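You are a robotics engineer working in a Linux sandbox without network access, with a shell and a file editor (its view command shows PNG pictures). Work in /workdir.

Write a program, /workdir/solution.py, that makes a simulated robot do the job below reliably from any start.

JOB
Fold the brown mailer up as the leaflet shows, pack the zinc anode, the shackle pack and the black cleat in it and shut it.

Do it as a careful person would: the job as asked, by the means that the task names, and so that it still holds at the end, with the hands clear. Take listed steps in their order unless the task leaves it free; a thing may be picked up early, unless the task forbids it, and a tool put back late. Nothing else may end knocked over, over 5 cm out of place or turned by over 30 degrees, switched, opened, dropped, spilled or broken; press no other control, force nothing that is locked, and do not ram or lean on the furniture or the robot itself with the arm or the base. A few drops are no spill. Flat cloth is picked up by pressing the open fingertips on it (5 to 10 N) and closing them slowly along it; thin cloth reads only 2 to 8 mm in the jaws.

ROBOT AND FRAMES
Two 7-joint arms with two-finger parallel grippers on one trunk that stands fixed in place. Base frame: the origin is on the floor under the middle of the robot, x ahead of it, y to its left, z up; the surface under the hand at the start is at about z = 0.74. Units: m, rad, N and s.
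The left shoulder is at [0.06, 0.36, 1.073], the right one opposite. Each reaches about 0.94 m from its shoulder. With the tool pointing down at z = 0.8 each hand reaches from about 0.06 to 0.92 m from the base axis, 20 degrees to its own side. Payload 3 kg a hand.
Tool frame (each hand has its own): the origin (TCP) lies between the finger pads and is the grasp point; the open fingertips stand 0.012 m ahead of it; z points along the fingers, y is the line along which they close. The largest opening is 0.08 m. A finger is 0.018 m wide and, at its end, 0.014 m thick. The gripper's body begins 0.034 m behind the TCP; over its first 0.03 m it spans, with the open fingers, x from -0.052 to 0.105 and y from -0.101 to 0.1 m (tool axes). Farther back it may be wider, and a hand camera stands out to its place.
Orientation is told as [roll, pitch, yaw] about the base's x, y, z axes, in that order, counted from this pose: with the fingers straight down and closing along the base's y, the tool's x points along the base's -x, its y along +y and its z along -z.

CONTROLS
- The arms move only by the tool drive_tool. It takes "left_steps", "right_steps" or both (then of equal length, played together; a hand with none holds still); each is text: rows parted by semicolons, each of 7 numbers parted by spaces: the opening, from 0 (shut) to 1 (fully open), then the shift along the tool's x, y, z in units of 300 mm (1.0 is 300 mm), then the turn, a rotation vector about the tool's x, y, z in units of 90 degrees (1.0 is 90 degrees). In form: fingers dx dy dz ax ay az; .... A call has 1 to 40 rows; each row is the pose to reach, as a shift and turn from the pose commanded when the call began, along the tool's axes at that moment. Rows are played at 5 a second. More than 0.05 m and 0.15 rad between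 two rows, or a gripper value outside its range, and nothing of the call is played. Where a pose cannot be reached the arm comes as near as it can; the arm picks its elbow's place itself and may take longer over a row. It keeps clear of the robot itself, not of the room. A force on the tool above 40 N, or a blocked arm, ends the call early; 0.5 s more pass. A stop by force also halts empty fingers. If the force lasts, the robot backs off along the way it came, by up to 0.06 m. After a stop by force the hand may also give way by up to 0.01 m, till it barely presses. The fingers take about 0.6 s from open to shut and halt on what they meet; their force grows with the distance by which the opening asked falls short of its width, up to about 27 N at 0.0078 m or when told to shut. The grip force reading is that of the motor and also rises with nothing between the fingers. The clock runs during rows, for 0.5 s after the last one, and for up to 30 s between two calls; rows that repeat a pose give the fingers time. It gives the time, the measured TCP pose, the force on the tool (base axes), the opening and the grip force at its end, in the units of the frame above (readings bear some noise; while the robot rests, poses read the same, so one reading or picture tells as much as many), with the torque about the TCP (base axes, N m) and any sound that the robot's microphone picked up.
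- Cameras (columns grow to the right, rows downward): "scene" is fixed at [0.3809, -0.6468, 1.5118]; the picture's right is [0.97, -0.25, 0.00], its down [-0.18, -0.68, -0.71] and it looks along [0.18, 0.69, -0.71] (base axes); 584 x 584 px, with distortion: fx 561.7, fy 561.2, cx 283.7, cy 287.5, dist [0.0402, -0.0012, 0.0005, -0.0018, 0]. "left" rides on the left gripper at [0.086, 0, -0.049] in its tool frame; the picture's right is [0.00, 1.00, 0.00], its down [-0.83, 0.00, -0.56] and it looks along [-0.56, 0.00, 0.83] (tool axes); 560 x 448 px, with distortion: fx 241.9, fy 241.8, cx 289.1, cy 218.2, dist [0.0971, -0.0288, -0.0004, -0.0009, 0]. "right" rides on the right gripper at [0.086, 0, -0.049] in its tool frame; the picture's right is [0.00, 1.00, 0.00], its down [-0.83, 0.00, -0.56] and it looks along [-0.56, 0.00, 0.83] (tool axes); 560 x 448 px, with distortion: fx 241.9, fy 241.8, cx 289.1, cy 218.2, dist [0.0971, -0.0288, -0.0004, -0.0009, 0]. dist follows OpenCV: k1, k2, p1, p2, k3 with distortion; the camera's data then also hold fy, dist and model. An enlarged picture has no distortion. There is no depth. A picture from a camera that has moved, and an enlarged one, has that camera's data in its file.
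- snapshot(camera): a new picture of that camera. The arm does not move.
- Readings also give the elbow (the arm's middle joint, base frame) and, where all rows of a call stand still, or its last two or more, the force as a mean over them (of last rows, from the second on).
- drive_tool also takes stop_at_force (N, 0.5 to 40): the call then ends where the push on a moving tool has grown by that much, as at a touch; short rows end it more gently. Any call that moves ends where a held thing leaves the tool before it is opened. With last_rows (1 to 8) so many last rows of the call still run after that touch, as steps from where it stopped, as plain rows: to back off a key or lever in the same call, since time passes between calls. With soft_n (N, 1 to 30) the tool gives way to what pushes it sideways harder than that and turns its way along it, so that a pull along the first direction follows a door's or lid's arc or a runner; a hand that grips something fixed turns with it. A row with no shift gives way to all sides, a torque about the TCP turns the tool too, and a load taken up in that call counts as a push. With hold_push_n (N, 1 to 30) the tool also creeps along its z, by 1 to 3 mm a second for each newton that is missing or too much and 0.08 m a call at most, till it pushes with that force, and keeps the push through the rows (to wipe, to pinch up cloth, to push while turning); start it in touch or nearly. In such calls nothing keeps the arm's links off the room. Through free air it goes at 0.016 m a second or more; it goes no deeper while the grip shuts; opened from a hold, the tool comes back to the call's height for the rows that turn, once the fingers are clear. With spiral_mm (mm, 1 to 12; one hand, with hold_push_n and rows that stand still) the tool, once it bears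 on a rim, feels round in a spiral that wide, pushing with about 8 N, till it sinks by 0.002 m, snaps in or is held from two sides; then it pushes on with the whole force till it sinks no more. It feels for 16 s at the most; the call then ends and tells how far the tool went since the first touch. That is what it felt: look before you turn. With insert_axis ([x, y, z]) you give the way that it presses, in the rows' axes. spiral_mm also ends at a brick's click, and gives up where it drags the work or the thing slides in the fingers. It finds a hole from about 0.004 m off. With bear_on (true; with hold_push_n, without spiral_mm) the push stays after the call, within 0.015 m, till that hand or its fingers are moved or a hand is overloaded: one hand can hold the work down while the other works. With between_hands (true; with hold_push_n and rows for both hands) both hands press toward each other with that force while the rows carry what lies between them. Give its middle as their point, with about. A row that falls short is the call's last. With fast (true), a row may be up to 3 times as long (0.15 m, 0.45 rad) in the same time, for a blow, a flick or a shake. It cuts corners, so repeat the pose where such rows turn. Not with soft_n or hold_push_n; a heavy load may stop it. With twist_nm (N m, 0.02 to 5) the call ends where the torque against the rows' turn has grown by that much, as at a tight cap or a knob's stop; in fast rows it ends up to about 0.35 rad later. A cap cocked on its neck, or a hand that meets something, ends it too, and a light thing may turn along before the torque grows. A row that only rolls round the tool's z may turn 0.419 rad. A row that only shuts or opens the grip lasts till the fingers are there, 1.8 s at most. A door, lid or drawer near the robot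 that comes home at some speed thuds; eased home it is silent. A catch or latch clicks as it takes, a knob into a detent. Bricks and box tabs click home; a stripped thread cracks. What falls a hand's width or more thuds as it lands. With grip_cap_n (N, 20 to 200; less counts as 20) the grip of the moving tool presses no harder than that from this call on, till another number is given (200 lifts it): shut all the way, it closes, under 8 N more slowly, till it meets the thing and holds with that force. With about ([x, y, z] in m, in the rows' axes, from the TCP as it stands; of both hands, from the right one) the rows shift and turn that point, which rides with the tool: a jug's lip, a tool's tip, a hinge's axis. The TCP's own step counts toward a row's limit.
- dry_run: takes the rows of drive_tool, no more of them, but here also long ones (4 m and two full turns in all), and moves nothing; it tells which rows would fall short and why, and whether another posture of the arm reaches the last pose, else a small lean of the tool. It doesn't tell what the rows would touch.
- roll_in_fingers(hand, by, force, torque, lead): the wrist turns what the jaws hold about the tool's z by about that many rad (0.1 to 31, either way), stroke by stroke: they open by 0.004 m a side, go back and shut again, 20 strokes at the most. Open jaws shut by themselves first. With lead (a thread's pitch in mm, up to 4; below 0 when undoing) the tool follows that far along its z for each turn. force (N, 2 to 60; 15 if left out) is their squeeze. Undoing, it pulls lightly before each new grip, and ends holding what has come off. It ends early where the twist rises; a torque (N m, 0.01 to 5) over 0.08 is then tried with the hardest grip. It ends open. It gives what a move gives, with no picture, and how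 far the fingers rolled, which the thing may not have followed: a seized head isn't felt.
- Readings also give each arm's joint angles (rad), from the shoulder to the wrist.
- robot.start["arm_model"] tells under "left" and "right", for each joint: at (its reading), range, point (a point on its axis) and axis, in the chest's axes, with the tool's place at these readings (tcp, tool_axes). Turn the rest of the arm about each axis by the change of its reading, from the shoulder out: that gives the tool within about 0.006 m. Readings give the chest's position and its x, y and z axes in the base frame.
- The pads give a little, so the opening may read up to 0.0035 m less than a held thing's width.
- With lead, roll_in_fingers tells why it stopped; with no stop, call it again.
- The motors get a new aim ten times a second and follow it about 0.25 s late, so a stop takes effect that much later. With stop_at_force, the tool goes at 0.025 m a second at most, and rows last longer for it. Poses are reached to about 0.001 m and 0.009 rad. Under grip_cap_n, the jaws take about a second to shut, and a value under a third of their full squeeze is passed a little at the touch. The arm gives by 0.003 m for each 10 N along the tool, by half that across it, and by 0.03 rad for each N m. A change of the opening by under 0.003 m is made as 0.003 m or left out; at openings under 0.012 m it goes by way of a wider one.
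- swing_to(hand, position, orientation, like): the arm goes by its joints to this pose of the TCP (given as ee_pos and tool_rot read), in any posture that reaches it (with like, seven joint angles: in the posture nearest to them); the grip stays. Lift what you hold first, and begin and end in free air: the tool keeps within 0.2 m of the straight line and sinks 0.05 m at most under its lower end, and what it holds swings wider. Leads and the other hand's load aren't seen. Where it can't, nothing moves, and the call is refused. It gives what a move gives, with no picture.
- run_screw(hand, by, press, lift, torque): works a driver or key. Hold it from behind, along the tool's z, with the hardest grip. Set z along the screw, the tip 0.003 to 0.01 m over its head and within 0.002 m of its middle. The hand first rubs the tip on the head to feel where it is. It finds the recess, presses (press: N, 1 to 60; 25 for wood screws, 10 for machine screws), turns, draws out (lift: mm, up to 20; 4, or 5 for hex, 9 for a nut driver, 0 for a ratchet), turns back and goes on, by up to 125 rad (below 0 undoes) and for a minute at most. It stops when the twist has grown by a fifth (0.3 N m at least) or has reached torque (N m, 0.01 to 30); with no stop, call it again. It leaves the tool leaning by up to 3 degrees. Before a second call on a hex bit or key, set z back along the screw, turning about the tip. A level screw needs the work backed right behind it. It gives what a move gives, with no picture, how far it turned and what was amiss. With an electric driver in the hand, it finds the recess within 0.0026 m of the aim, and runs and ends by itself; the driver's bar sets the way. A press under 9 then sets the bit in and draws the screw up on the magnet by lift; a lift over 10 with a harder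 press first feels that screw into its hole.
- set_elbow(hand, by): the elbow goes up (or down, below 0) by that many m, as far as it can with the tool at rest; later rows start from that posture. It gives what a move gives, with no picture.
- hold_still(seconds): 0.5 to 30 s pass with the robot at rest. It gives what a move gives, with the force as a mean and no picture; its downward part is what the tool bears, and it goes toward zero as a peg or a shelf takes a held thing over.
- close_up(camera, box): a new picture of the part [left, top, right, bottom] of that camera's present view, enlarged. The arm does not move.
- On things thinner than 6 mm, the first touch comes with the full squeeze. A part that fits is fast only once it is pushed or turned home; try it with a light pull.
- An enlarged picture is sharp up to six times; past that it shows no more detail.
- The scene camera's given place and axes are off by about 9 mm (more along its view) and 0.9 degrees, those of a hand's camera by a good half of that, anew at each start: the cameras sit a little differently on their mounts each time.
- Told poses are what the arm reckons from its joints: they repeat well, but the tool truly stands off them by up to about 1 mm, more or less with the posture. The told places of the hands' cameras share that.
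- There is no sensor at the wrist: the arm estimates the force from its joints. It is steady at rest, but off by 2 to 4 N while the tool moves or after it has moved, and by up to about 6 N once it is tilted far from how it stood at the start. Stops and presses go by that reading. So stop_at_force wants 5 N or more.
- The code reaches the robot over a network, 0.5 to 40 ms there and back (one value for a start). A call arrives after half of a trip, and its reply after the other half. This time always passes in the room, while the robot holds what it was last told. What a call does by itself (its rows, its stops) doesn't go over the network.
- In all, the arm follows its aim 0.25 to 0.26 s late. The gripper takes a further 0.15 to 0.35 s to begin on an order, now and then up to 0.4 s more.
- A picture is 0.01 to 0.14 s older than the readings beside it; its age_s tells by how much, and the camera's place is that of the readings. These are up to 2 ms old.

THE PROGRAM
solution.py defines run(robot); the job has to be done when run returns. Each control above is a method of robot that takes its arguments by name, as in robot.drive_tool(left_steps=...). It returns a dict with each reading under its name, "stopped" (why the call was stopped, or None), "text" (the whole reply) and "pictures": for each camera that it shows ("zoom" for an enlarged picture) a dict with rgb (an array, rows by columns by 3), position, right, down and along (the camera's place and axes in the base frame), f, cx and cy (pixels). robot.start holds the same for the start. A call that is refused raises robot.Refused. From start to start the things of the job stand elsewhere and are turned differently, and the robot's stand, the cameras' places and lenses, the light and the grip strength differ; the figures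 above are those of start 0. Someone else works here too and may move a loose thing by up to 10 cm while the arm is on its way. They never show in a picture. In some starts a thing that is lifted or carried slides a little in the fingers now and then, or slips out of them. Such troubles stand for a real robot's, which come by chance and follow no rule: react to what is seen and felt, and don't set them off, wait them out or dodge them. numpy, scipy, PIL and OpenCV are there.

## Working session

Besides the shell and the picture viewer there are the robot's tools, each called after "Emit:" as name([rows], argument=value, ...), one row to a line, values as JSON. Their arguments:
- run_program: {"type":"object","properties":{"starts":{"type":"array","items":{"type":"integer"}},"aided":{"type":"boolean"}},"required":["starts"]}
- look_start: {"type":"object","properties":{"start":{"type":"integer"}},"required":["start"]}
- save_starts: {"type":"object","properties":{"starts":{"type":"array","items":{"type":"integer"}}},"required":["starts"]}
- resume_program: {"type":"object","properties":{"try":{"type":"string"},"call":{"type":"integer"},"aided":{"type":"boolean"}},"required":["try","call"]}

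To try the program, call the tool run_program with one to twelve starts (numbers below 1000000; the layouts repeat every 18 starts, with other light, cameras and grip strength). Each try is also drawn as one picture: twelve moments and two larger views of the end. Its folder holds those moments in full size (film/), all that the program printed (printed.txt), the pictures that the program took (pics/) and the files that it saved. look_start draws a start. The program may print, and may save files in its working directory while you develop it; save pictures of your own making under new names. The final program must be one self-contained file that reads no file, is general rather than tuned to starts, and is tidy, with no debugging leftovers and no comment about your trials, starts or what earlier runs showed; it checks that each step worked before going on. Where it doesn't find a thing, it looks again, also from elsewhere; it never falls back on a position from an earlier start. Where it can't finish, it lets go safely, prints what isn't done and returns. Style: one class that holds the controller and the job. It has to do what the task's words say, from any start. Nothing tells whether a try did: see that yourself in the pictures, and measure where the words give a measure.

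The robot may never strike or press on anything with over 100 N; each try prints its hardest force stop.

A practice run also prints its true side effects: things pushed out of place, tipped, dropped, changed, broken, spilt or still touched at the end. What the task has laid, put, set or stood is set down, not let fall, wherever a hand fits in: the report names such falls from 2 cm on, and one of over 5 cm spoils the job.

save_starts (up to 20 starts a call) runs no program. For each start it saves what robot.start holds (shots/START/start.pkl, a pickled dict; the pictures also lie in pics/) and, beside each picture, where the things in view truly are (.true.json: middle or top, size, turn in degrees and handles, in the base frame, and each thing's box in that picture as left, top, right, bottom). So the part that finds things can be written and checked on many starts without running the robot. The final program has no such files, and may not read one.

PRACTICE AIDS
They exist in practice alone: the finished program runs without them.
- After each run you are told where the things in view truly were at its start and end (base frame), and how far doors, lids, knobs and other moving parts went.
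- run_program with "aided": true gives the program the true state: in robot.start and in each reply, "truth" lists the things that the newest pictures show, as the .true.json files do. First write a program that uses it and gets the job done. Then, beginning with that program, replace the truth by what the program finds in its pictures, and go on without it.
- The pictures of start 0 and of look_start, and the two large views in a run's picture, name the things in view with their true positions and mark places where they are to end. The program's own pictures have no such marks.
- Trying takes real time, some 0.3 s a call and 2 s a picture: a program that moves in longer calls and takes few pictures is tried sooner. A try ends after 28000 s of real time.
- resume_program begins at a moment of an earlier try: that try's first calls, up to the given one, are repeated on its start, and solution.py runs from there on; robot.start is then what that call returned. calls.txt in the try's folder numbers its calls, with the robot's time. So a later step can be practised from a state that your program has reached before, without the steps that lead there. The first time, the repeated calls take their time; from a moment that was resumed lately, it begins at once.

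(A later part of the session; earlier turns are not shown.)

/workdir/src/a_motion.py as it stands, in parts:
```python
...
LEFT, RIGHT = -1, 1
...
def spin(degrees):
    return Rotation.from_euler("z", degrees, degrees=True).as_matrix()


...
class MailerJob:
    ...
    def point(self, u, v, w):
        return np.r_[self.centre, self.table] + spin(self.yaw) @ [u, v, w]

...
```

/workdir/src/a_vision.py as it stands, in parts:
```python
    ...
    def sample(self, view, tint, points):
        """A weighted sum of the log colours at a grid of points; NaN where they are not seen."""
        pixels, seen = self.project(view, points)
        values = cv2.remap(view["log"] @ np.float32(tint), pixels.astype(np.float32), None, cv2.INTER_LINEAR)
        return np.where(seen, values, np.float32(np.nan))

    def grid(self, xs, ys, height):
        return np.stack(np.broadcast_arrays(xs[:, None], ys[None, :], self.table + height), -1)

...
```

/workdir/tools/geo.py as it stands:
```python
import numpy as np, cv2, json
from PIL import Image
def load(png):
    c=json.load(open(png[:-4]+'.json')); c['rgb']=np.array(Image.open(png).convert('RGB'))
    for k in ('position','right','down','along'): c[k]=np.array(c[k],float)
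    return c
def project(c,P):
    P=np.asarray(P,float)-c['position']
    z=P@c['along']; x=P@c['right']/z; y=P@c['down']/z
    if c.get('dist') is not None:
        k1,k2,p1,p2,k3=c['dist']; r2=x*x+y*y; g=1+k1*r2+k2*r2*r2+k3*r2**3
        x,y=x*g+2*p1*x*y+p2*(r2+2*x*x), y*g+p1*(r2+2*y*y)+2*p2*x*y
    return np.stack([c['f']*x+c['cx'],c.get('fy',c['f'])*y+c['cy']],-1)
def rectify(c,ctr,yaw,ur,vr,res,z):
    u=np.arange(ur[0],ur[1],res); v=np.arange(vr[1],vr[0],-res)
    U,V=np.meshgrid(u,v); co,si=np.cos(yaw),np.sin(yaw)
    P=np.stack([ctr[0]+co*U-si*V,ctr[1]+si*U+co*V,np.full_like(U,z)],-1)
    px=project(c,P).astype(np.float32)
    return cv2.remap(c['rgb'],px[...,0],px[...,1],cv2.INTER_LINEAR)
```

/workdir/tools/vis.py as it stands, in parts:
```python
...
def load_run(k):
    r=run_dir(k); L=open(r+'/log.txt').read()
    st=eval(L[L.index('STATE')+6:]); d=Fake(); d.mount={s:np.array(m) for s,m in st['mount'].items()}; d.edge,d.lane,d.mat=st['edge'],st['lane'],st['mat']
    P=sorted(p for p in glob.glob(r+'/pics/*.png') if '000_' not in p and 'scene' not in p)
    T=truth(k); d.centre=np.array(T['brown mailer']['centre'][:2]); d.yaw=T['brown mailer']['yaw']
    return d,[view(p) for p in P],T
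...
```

```bash
cd /workdir; ls runs/052_start44/pics/*.png | tr '\n' ' '; cat tools/vis.py; cat tools/tile.py; grep -h -E "spot|found|RETRY|FAILED" runs/052_start{36,39,50}/log.txt | cut -c1-150
```

```text
runs/052_start44/pics/000_left.png runs/052_start44/pics/000_right.png runs/052_start44/pics/000_scene.png runs/052_start44/pics/005_right.png runs/052_start44/pics/007_right.png runs/052_start44/pics/010_right.png runs/052_start44/pics/015_left.png runs/052_start44/pics/017_left.png runs/052_start44/pics/020_left.png runs/052_start44/pics/025_left.png runs/052_start44/pics/048_right.png runs/052_start44/pics/063_right.png runs/052_start44/pics/088_right.png runs/052_start44/pics/110_right.png runs/052_start44/pics/136_right.png runs/052_start44/pics/155_right.png runs/052_start44/pics/258_right.png runs/052_start44/pics/299_right.png runs/052_start44/pics/303_left.png runs/052_start44/pics/317_right.png runs/052_start44/pics/330_left.png runs/052_start44/pics/343_right.png runs/052_start44/pics/412_right.png runs/052_start44/pics/414_scene.png import sys; sys.path.insert(0,'/workdir/tools')
from fake import *
import geo, json, glob, time, cv2
from PIL import Image
def view(png):
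    c=geo.load(png); c['side']=LEFT if 'left' in png.split('/')[-1] else RIGHT
    c['log']=np.log(cv2.GaussianBlur(c['rgb'].astype(np.float32),(0,0),0.7)+10); c['name']=png
    return c
def truth(k):
    T={}
    for f in glob.glob(f'/workdir/shots/{k%18}/pics/*.true.json'):
        j=json.load(open(f))
        for t in (j if isinstance(j,list) else j.get('things',j.get('truth'))): T[t['name']]=t
    return T
def rect(d,v,place,ur,vr,res,h):
    U,V=np.meshgrid(np.arange(*ur,res),np.arange(vr[1],vr[0],-res))
    P=np.stack([U,V,U*0],-1)@spin(place[2]).T+[place[0],place[1],0.74+h]
    return cv2.remap(v['rgb'],d.project(v,P)[0].astype(np.float32),None,cv2.INTER_CUBIC)
import re
def run_dir(k):
    return sorted(glob.glob(f'/workdir/runs/05[01]_start{k}'))[-1]
def load_run(k):
    r=run_dir(k); L=open(r+'/log.txt').read()
    st=eval(L[L.index('STATE')+6:]); d=Fake(); d.mount={s:np.array(m) for s,m in st['mount'].items()}; d.edge,d.lane,d.mat=st['edge'],st['lane'],st['mat']
    P=sorted(p for p in glob.glob(r+'/pics/*.png') if '000_' not in p and 'scene' not in p)
    T=truth(k); d.centre=np.array(T['brown mailer']['centre'][:2]); d.yaw=T['brown mailer']['yaw']
    return d,[view(p) for p in P],T
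def top(d,v,xr,yr,res,h=0):
    X,Y=np.meshgrid(np.arange(xr[1],xr[0],-res),np.arange(yr[1],yr[0],-res),indexing='ij')
    px,seen=d.project(v,np.stack([X,Y,X*0+0.74+h],-1))
    return cv2.remap(v['rgb'],px.astype(np.float32),None,cv2.INTER_CUBIC)*seen[...,None].astype(np.uint8)
import sys, glob
from PIL import Image, ImageDraw
# tile.py out cols width files...
out, cols, w = sys.argv[1], int(sys.argv[2]), int(sys.argv[3])
fs = sys.argv[4:]
ims = [Image.open(f).convert('RGB') for f in fs]
h = max(int(im.height * w / im.width) for im in ims)
M = Image.new('RGB', (cols * w, h * ((len(ims) + cols - 1) // cols)))
for i, (f, im) in enumerate(zip(fs, ims)):
    im = im.resize((w, int(im.height * w / im.width)), Image.LANCZOS)
    ImageDraw.Draw(im).text((4, 4), f.split('/')[-1], fill=(255, 255, 0))
    M.paste(im, ((i % cols) * w, (i // cols) * h))
M.save(out)
#17 spot zinc anode 0.95 [ 0.785  0.218 10.   ] t29 true [0.785, 0.22, 0.748] 11.0 | d(0.8 -0.9 0) -0.3 t0 | l(-1 1 -1) r(-1 1 -2)
#17 spot shackle pack 0.91 [ 0.644 -0.305 30.   ] t29 true [0.643, -0.305, 0.748] 30.0 | d(0.8 -0.9 0) -0.3 t0 | l(-1 1 -1) r(-1 1 -2)
#17 spot black cleat 0.88 [ 0.46   0.271 80.   ] t29 true [0.457, 0.272, 0.748] 80.0 | d(0.8 -0.9 0) -0.3 t0 | l(-1 1 -1) r(-1 1 -2)
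#20 found zinc anode 0.96 [ 0.788  0.219 10.812] t44 true [0.785, 0.22, 0.748] 11.0 | d(0.8 -0.9 0) -0.3 t0 | l(-0 -1 0) r(1 0 -0)
#31 found shackle pack 0.85 [ 0.643 -0.305 30.154] t67 true [0.643, -0.305, 0.748] 30.0 | d(0.8 -0.9 0) -0.3 t0 | l(-1 0 -2) r(-0 -0 -2)
#42 found black cleat 0.90 [ 0.458  0.272 79.832] t84 true [0.457, 0.272, 0.748] 80.0 | d(0.8 -0.9 0) -0.3 t0 | l(-2 0 0) r(1 -0 -1)
FAILED a side wall did not lock
#17 spot zinc anode 0.96 [ 0.359  0.155 60.   ] t29 true [0.36, 0.155, 0.748] 62.0 | d(1.8 -0.6 0) 0.4 t0 | l(0 -0 -0) r(0 1 0)
#17 spot shackle pack 0.94 [  0.371  -0.263 130.   ] t29 true [0.372, -0.266, 0.748] 135.0 | d(1.8 -0.6 0) 0.4 t0 | l(0 -0 -0) r(0 1 0)
#17 spot black cleat 0.88 [ 0.444  0.287 20.   ] t29 true [0.446, 0.288, 0.748] 16.0 | d(1.8 -0.6 0) 0.4 t0 | l(0 -0 -0) r(0 1 0)
#20 found zinc anode 0.95 [ 0.359  0.157 63.028] t40 true [0.36, 0.155, 0.748] 62.0 | d(1.8 -0.6 0) 0.4 t0 | l(0 0 -1) r(-0 1 -1)
#31 found shackle pack 0.93 [  0.373  -0.265 134.539] t62 true [0.372, -0.266, 0.748] 135.0 | d(1.8 -0.6 0) 0.4 t0 | l(-0 1 -1) r(-0 -0 -1)
#42 found black cleat 0.92 [ 0.445  0.288 15.944] t78 true [0.446, 0.288, 0.748] 16.0 | d(1.8 -0.6 0) 0.4 t0 | l(2 3 0) r(0 0 -2)
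FAILED a side wall did not lock
#17 spot zinc anode 0.93 [  0.762   0.273 170.   ] t30 true [0.766, 0.275, 0.748] 170.0 | d(-0.5 0.3 0) -0.1 t0 | l(1 -2 1) r(-2 0 1)
#17 spot shackle pack 0.91 [  0.529  -0.233 170.   ] t30 true [0.531, -0.235, 0.748] 173.0 | d(-0.5 0.3 0) -0.1 t0 | l(1 -2 1) r(-2 0 1)
#17 spot black cleat 0.89 [ 0.731  0.41  30.   ] t30 true [0.733, 0.417, 0.748] 32.0 | d(-0.5 0.3 0) -0.1 t0 | l(1 -2 1) r(-2 0 1)
#20 found zinc anode 0.95 [  0.766   0.274 170.885] t44 true [0.766, 0.275, 0.748] 170.0 | d(-0.5 0.3 0) -0.1 t0 | l(-1 -0 -1) r(-1 -0 1)
#31 found shackle pack 0.93 [  0.531  -0.237 173.271] t69 true [0.531, -0.235, 0.748] 173.0 | d(-0.5 0.3 0) -0.1 t0 | l(-1 -1 2) r(-2 -1 0)
#262 found zinc anode 0.96 [  0.646   0.352 178.445] t600 true [0.647, 0.349, 0.748] 179.0 | d(-1.6 -1.2 0) 0.2 t0 | l(-3 0 2) r(-1 -0 -1)
#275 found shackle pack 0.93 [ 0.597 -0.252  0.04 ] t622 true [0.597, -0.25, 0.748] 0.0 | d(-1.6 -1.2 0) 0.2 t0 | l(1 0 0) r(-1 -2 -3)
#288 found black cleat 0.88 [ 0.734  0.415 32.02 ] t646 true [0.733, 0.417, 0.748] 32.0 | d(-1.6 -1.2 0) 0.2 t0 | l(-2 -2 1) r(-1 -1 -1)
#296 RETRY the black cleat is not in the jaws t664 true [0.51, 0.185, 0.748] 74.0 | d(-1.6 -1.2 0) 0.2 t0 | l(-2 -0 4) r(-1 -1 -1)
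#319 spot black cleat 0.91 [ 0.512  0.185 80.   ] t706 true [0.51, 0.185, 0.748] 74.0 | d(-1.6 -1.2 0) 0.2 t0 | l(0 -1 1) r(0 -0 -1)
#322 found black cleat 0.92 [ 0.512  0.186 81.058] t716 true [0.51, 0.185, 0.748] 74.0 | d(-1.6 -1.2 0) 0.2 t0 | l(-2 0 -1) r(-1 -2 -2)
#324 RETRY the fingers met something at the black cleat t719 true [0.51, 0.185, 0.748] 74.0 | d(-1.6 3.8 0) -4.8 t0 | l(-1 -1 2) r(-0 -0 -1)
#330 found black cleat 0.92 [ 0.513  0.188 80.782] t729 true [0.51, 0.185, 0.748] 74.0 | d(-1.6 3.8 0) -4.8 t0 | l(-2 -0 0) r(-1 0 -1)
#332 RETRY the fingers met something at the black cleat t732 true [0.51, 0.186, 0.748] 75.0 | d(-1.6 4.8 0) -4.8 t0 | l(0 -1 3) r(1 -1 -2)
#338 found black cleat 0.91 [ 0.513  0.188 82.46 ] t741 true [0.51, 0.186, 0.748] 75.0 | d(-1.6 4.8 0) -4.8 t0 | l(-2 -0 1) r(-0 -1 -2)
#340 RETRY the fingers met something at the black cleat t745 true [0.51, 0.186, 0.748] 75.0 | d(-1.6 4.8 0) -4.8 t0 | l(-4 0 2) r(-0 -1 -2)
FAILED the fingers met something at the black cleat
```

```bash
cd /workdir; P=runs/052_start44/pics; python3 tools/tile.py /tmp/t.png 3 560 $P/088_right.png $P/136_right.png $P/155_right.png $P/258_right.png $P/343_right.png $P/412_right.png; sed -n '/#288/,/#300/p' runs/052_start50/log.txt | cut -c1-200; grep -n -E "^ *(33[0-9]|34[0-5])" runs/052_start50/calls.txt | cut -c1-200 | head -5
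```

```text
#288 found black cleat 0.88 [ 0.734  0.415 32.02 ] t646 true [0.733, 0.417, 0.748] 32.0 | d(-1.6 -1.2 0) 0.2 t0 | l(-2 -2 1) r(-1 -1 -1)
#291 gripped 0.0131 t654 LBe=90 Low=90 | d(-1.6 -1.2 0) 0.2 t0 | l(-1 -2 2) r(-1 0 -2)
#294 !! stopped in row 6 (left hand): the held thing left the tool; the commanded pose is now the measured one  
#296 lowered 0.0000 t664 Bw=89 Fw=90 LBe=90 LFe=90 Liw=99 Low=90 Lwt=80 RFe=90 Riw=98 | d(-1.6 -1.2 0) 0.2 t0 | l(-2 -0 4) r(-1 -1 -1)
#296 RETRY the black cleat is not in the jaws t664 true [0.51, 0.185, 0.748] 74.0 | d(-1.6 -1.2 0) 0.2 t0 | l(-2 -0 4) r(-1 -1 -1)
#319 spot black cleat 0.91 [ 0.512  0.185 80.   ] t706 true [0.51, 0.185, 0.748] 74.0 | d(-1.6 -1.2 0) 0.2 t0 | l(0 -1 1) r(0 -0 -1)
#322 found black cleat 0.92 [ 0.512  0.186 81.058] t716 true [0.51, 0.185, 0.748] 74.0 | d(-1.6 -1.2 0) 0.2 t0 | l(-2 0 -1) r(-1 -2 -2)
#324 !! stopped in row 4 (left hand): the force on the tool changed by as much as was asked; the commanded pose now li  
#324 RETRY the fingers met something at the black cleat t719 true [0.51, 0.185, 0.748] 74.0 | d(-1.6 3.8 0) -4.8 t0 | l(-1 -1 2) r(-0 -0 -1)
#327 off left [2.5 0.1 0.5] [-0.9  0.  -0.4]
#330 found black cleat 0.92 [ 0.513  0.188 80.782] t729 true [0.51, 0.185, 0.748] 74.0 | d(-1.6 3.8 0) -4.8 t0 | l(-2 -0 0) r(-1 0 -1)
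#332 !! stopped in row 4 (left hand): the force on the tool changed by as much as was asked; the commanded pose now li  
#332 RETRY the fingers met something at the black cleat t732 true [0.51, 0.186, 0.748] 75.0 | d(-1.6 4.8 0) -4.8 t0 | l(0 -1 3) r(1 -1 -2)
#338 found black cleat 0.91 [ 0.513  0.188 82.46 ] t741 true [0.51, 0.186, 0.748] 75.0 | d(-1.6 4.8 0) -4.8 t0 | l(-2 -0 1) r(-0 -1 -2)
#340 !! stopped in row 4 (left hand): the force on the tool changed by as much as was asked; the commanded pose now li  
#340 RETRY the fingers met something at the black cleat t745 true [0.51, 0.186, 0.748] 75.0 | d(-1.6 4.8 0) -4.8 t0 | l(-4 0 2) r(-0 -1 -2)
FAILED the fingers met something at the black cleat
#343 end t745 Bw=89 Fw=90 Liw=97 Llidwg=-2 Low=90 Lwt=82 Row=90 | d(-1.6 4.8 0) -4.8 t0 | l(-4 0 2) r(-0 -1 -2) [0.4 0.4 0.  2.4 0.  0.2 1.6] [-0.2 -0.5  0.3  2.6  0.2  1.  -3.2]
STATE {'edge': np.float64(0.42700000000000016), 'lane': np.float64(0.05), 'mat': [np.float64(-0.3059999999999997), np.float64(0.4299999999999998)], 'mount': {-1: [-0.0137, 0.00628, -0.0083, -0.00286, 
330:330 728.6 s snapshot
331:331 730.5 s drive_tool
332:332 731.8 s drive_tool
333:333 733.0 s drive_tool
334:334 734.3 s drive_tool
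```

View /tmp/t.png

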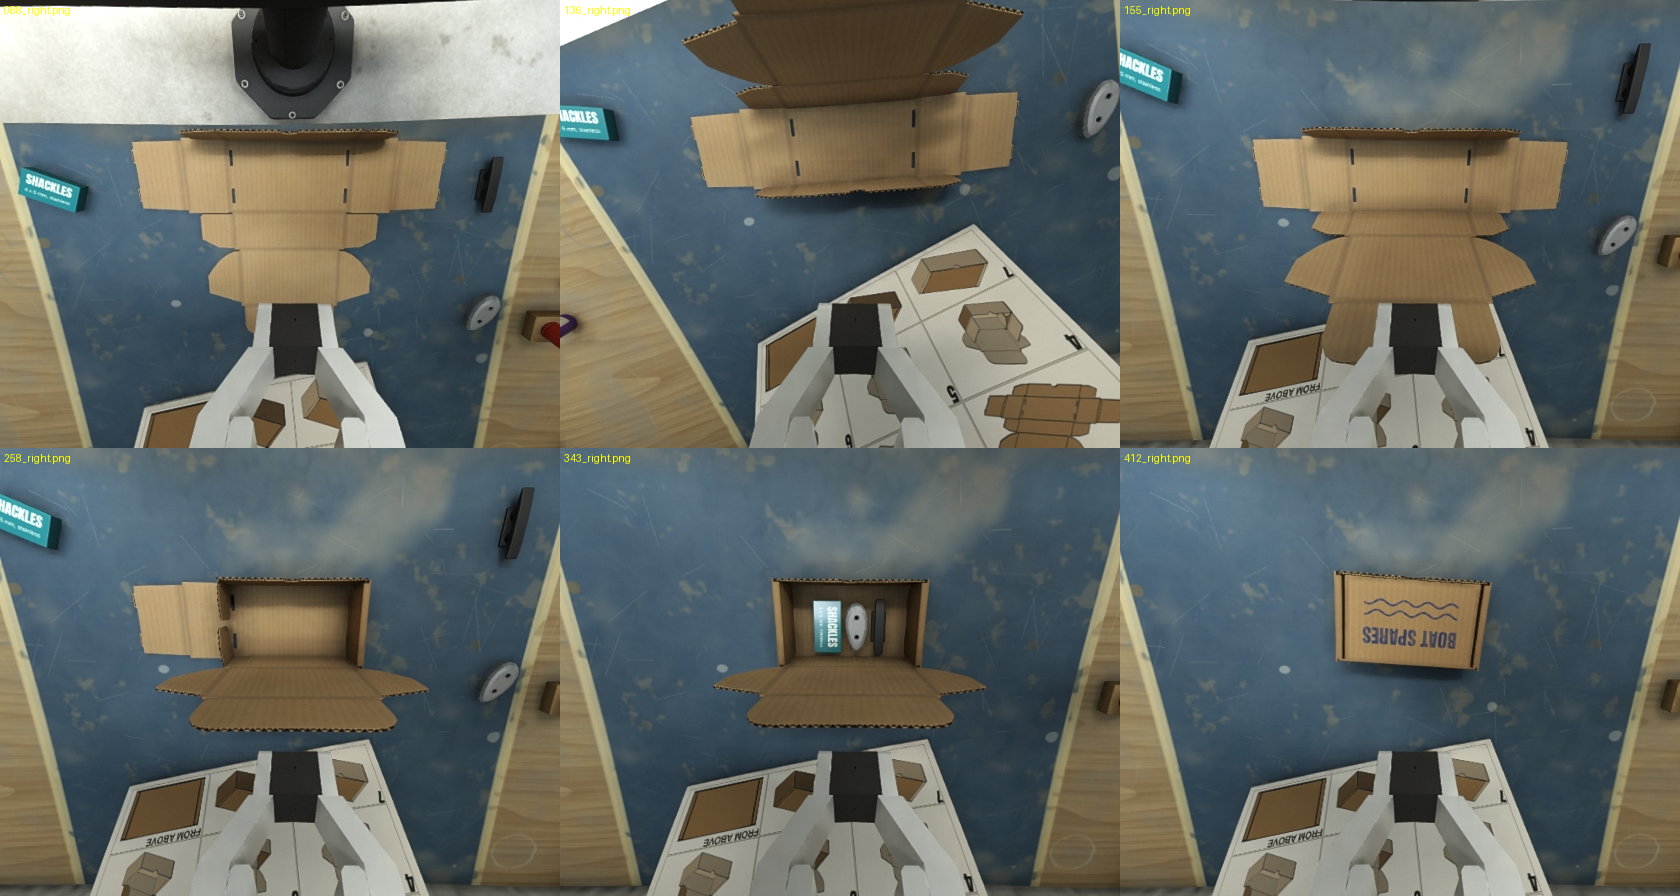

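```bash
cd /workdir; cat > /tmp/col.py <<'E'
import sys; sys.path.insert(0,'/workdir/tools')
from vis import *
for k in range(18,34):
    d,V,T=load_run(k)
    out=[]
    for side in (RIGHT,LEFT):
        card=[];mat=[];floor=[]
        for v in V[:6]:
            if v['side']!=side: continue
            g=d.grid(np.arange(-0.08,0.08,0.004),np.arange(-0.1,0.2,0.004),0)
            P=(g-[0,0,0.74])@spin(d.yaw).T+[*d.centre,0.742]
            card.append(d.sample(v,(1,0,-1),P).ravel())
            g=d.grid(np.arange(d.edge+0.01,d.edge+0.39,0.004),np.arange(d.mat[0]+0.02,d.mat[1]-0.02,0.004),0)
            loc=(g-d.point(0,0.08,0))@spin(d.yaw); m=(np.abs(loc)<[0.24,0.21,1]).all(-1)
            mat.append(d.sample(v,(1,0,-1),g)[~m])
            g=d.grid(np.arange(d.edge-0.07,d.edge-0.02,0.004),np.arange(-0.1,0.1,0.004),0)
            floor.append(d.sample(v,(1,0,-1),g).ravel())
        q=lambda a,p: np.nanpercentile(np.concatenate(a),p).round(2)
        out.append('card %s mat %s floor %s'%(q(card,[3,50]),q(mat,[50,99,99.9]),q(floor,[50,99])))
    print(k,*out)
E
python3 /tmp/col.py 2>&1 | tail -20
```

```text
18 card [0.38 0.41] mat [-0.35 -0.07 -0.02] floor [-0.01  0.36] card [0.48 0.52] mat [-0.26  0.07  0.1 ] floor [0.11 0.47]
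19 card [0.33 0.38] mat [-0.44 -0.07 -0.03] floor [-0.05  0.02] card [0.37 0.41] mat [-0.38 -0.02  0.  ] floor [-0.    0.09]
20 card [0.55 0.59] mat [-0.21  0.15  0.18] floor [0.15 0.27] card [0.46 0.49] mat [-0.3   0.05  0.08] floor [0.09 0.16]
21 card [0.41 0.45] mat [-0.36 -0.04 -0.01] floor [0.02 0.12] card [0.43 0.47] mat [-0.36 -0.02  0.01] floor [0.04 0.14]
22 card [0.47 0.52] mat [-0.27  0.08  0.11] floor [0.12 0.3 ] card [0.44 0.47] mat [-0.29  0.04  0.07] floor [0.1  0.25]
23 card [0.52 0.55] mat [-0.25  0.02  0.07] floor [0.13 0.55] card [0.46 0.49] mat [-0.32 -0.03  0.04] floor [0.08 0.47]
24 card [0.48 0.52] mat [-0.26  0.03  0.06] floor [0.07 0.49] card [0.46 0.5 ] mat [-0.28  0.01  0.06] floor [0.05 0.48]
25 card [0.46 0.5 ] mat [-0.32  0.66  0.67] floor [0.5  0.54] card [0.5  0.53] mat [-0.28  0.7   0.71] floor [0.53 0.56]
26 card [0.53 0.56] mat [-0.27  0.05  0.08] floor [0.1  0.22] card [0.55 0.58] mat [-0.23  0.08  0.1 ] floor [0.12 0.23]
27 card [0.38 0.42] mat [-0.36 -0.09 -0.02] floor [-0.02  0.1 ] card [0.4  0.44] mat [-0.35 -0.04  0.01] floor [-0.01  0.1 ]
28 card [0.55 0.58] mat [-0.19  0.1   0.14] floor [0.15 0.24] card [0.48 0.51] mat [-0.28  0.05  0.08] floor [0.07 0.15]
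29 card [0.51 0.54] mat [-0.24  0.08  0.1 ] floor [0.1 0.2] card [0.49 0.52] mat [-0.26  0.06  0.08] floor [0.09 0.18]
30 card [0.41 0.45] mat [-0.29  0.04  0.07] floor [0.05 0.19] card [0.39 0.44] mat [-0.3   0.03  0.05] floor [0.06 0.17]
31 card [0.49 0.53] mat [-0.25  0.07  0.1 ] floor [0.48 0.51] card [0.46 0.5 ] mat [-0.29  0.05  0.07] floor [0.45 0.48]
32 card [0.36 0.39] mat [-0.38 -0.04 -0.01] floor [0.01 0.08] card [0.38 0.41] mat [-0.38 -0.04  0.  ] floor [0.04 0.08]
33 card [0.46 0.49] mat [-0.31  0.    0.02] floor [0.07 0.14] card [0.38 0.41] mat [-0.41 -0.08 -0.07] floor [-0.01  0.04]
```

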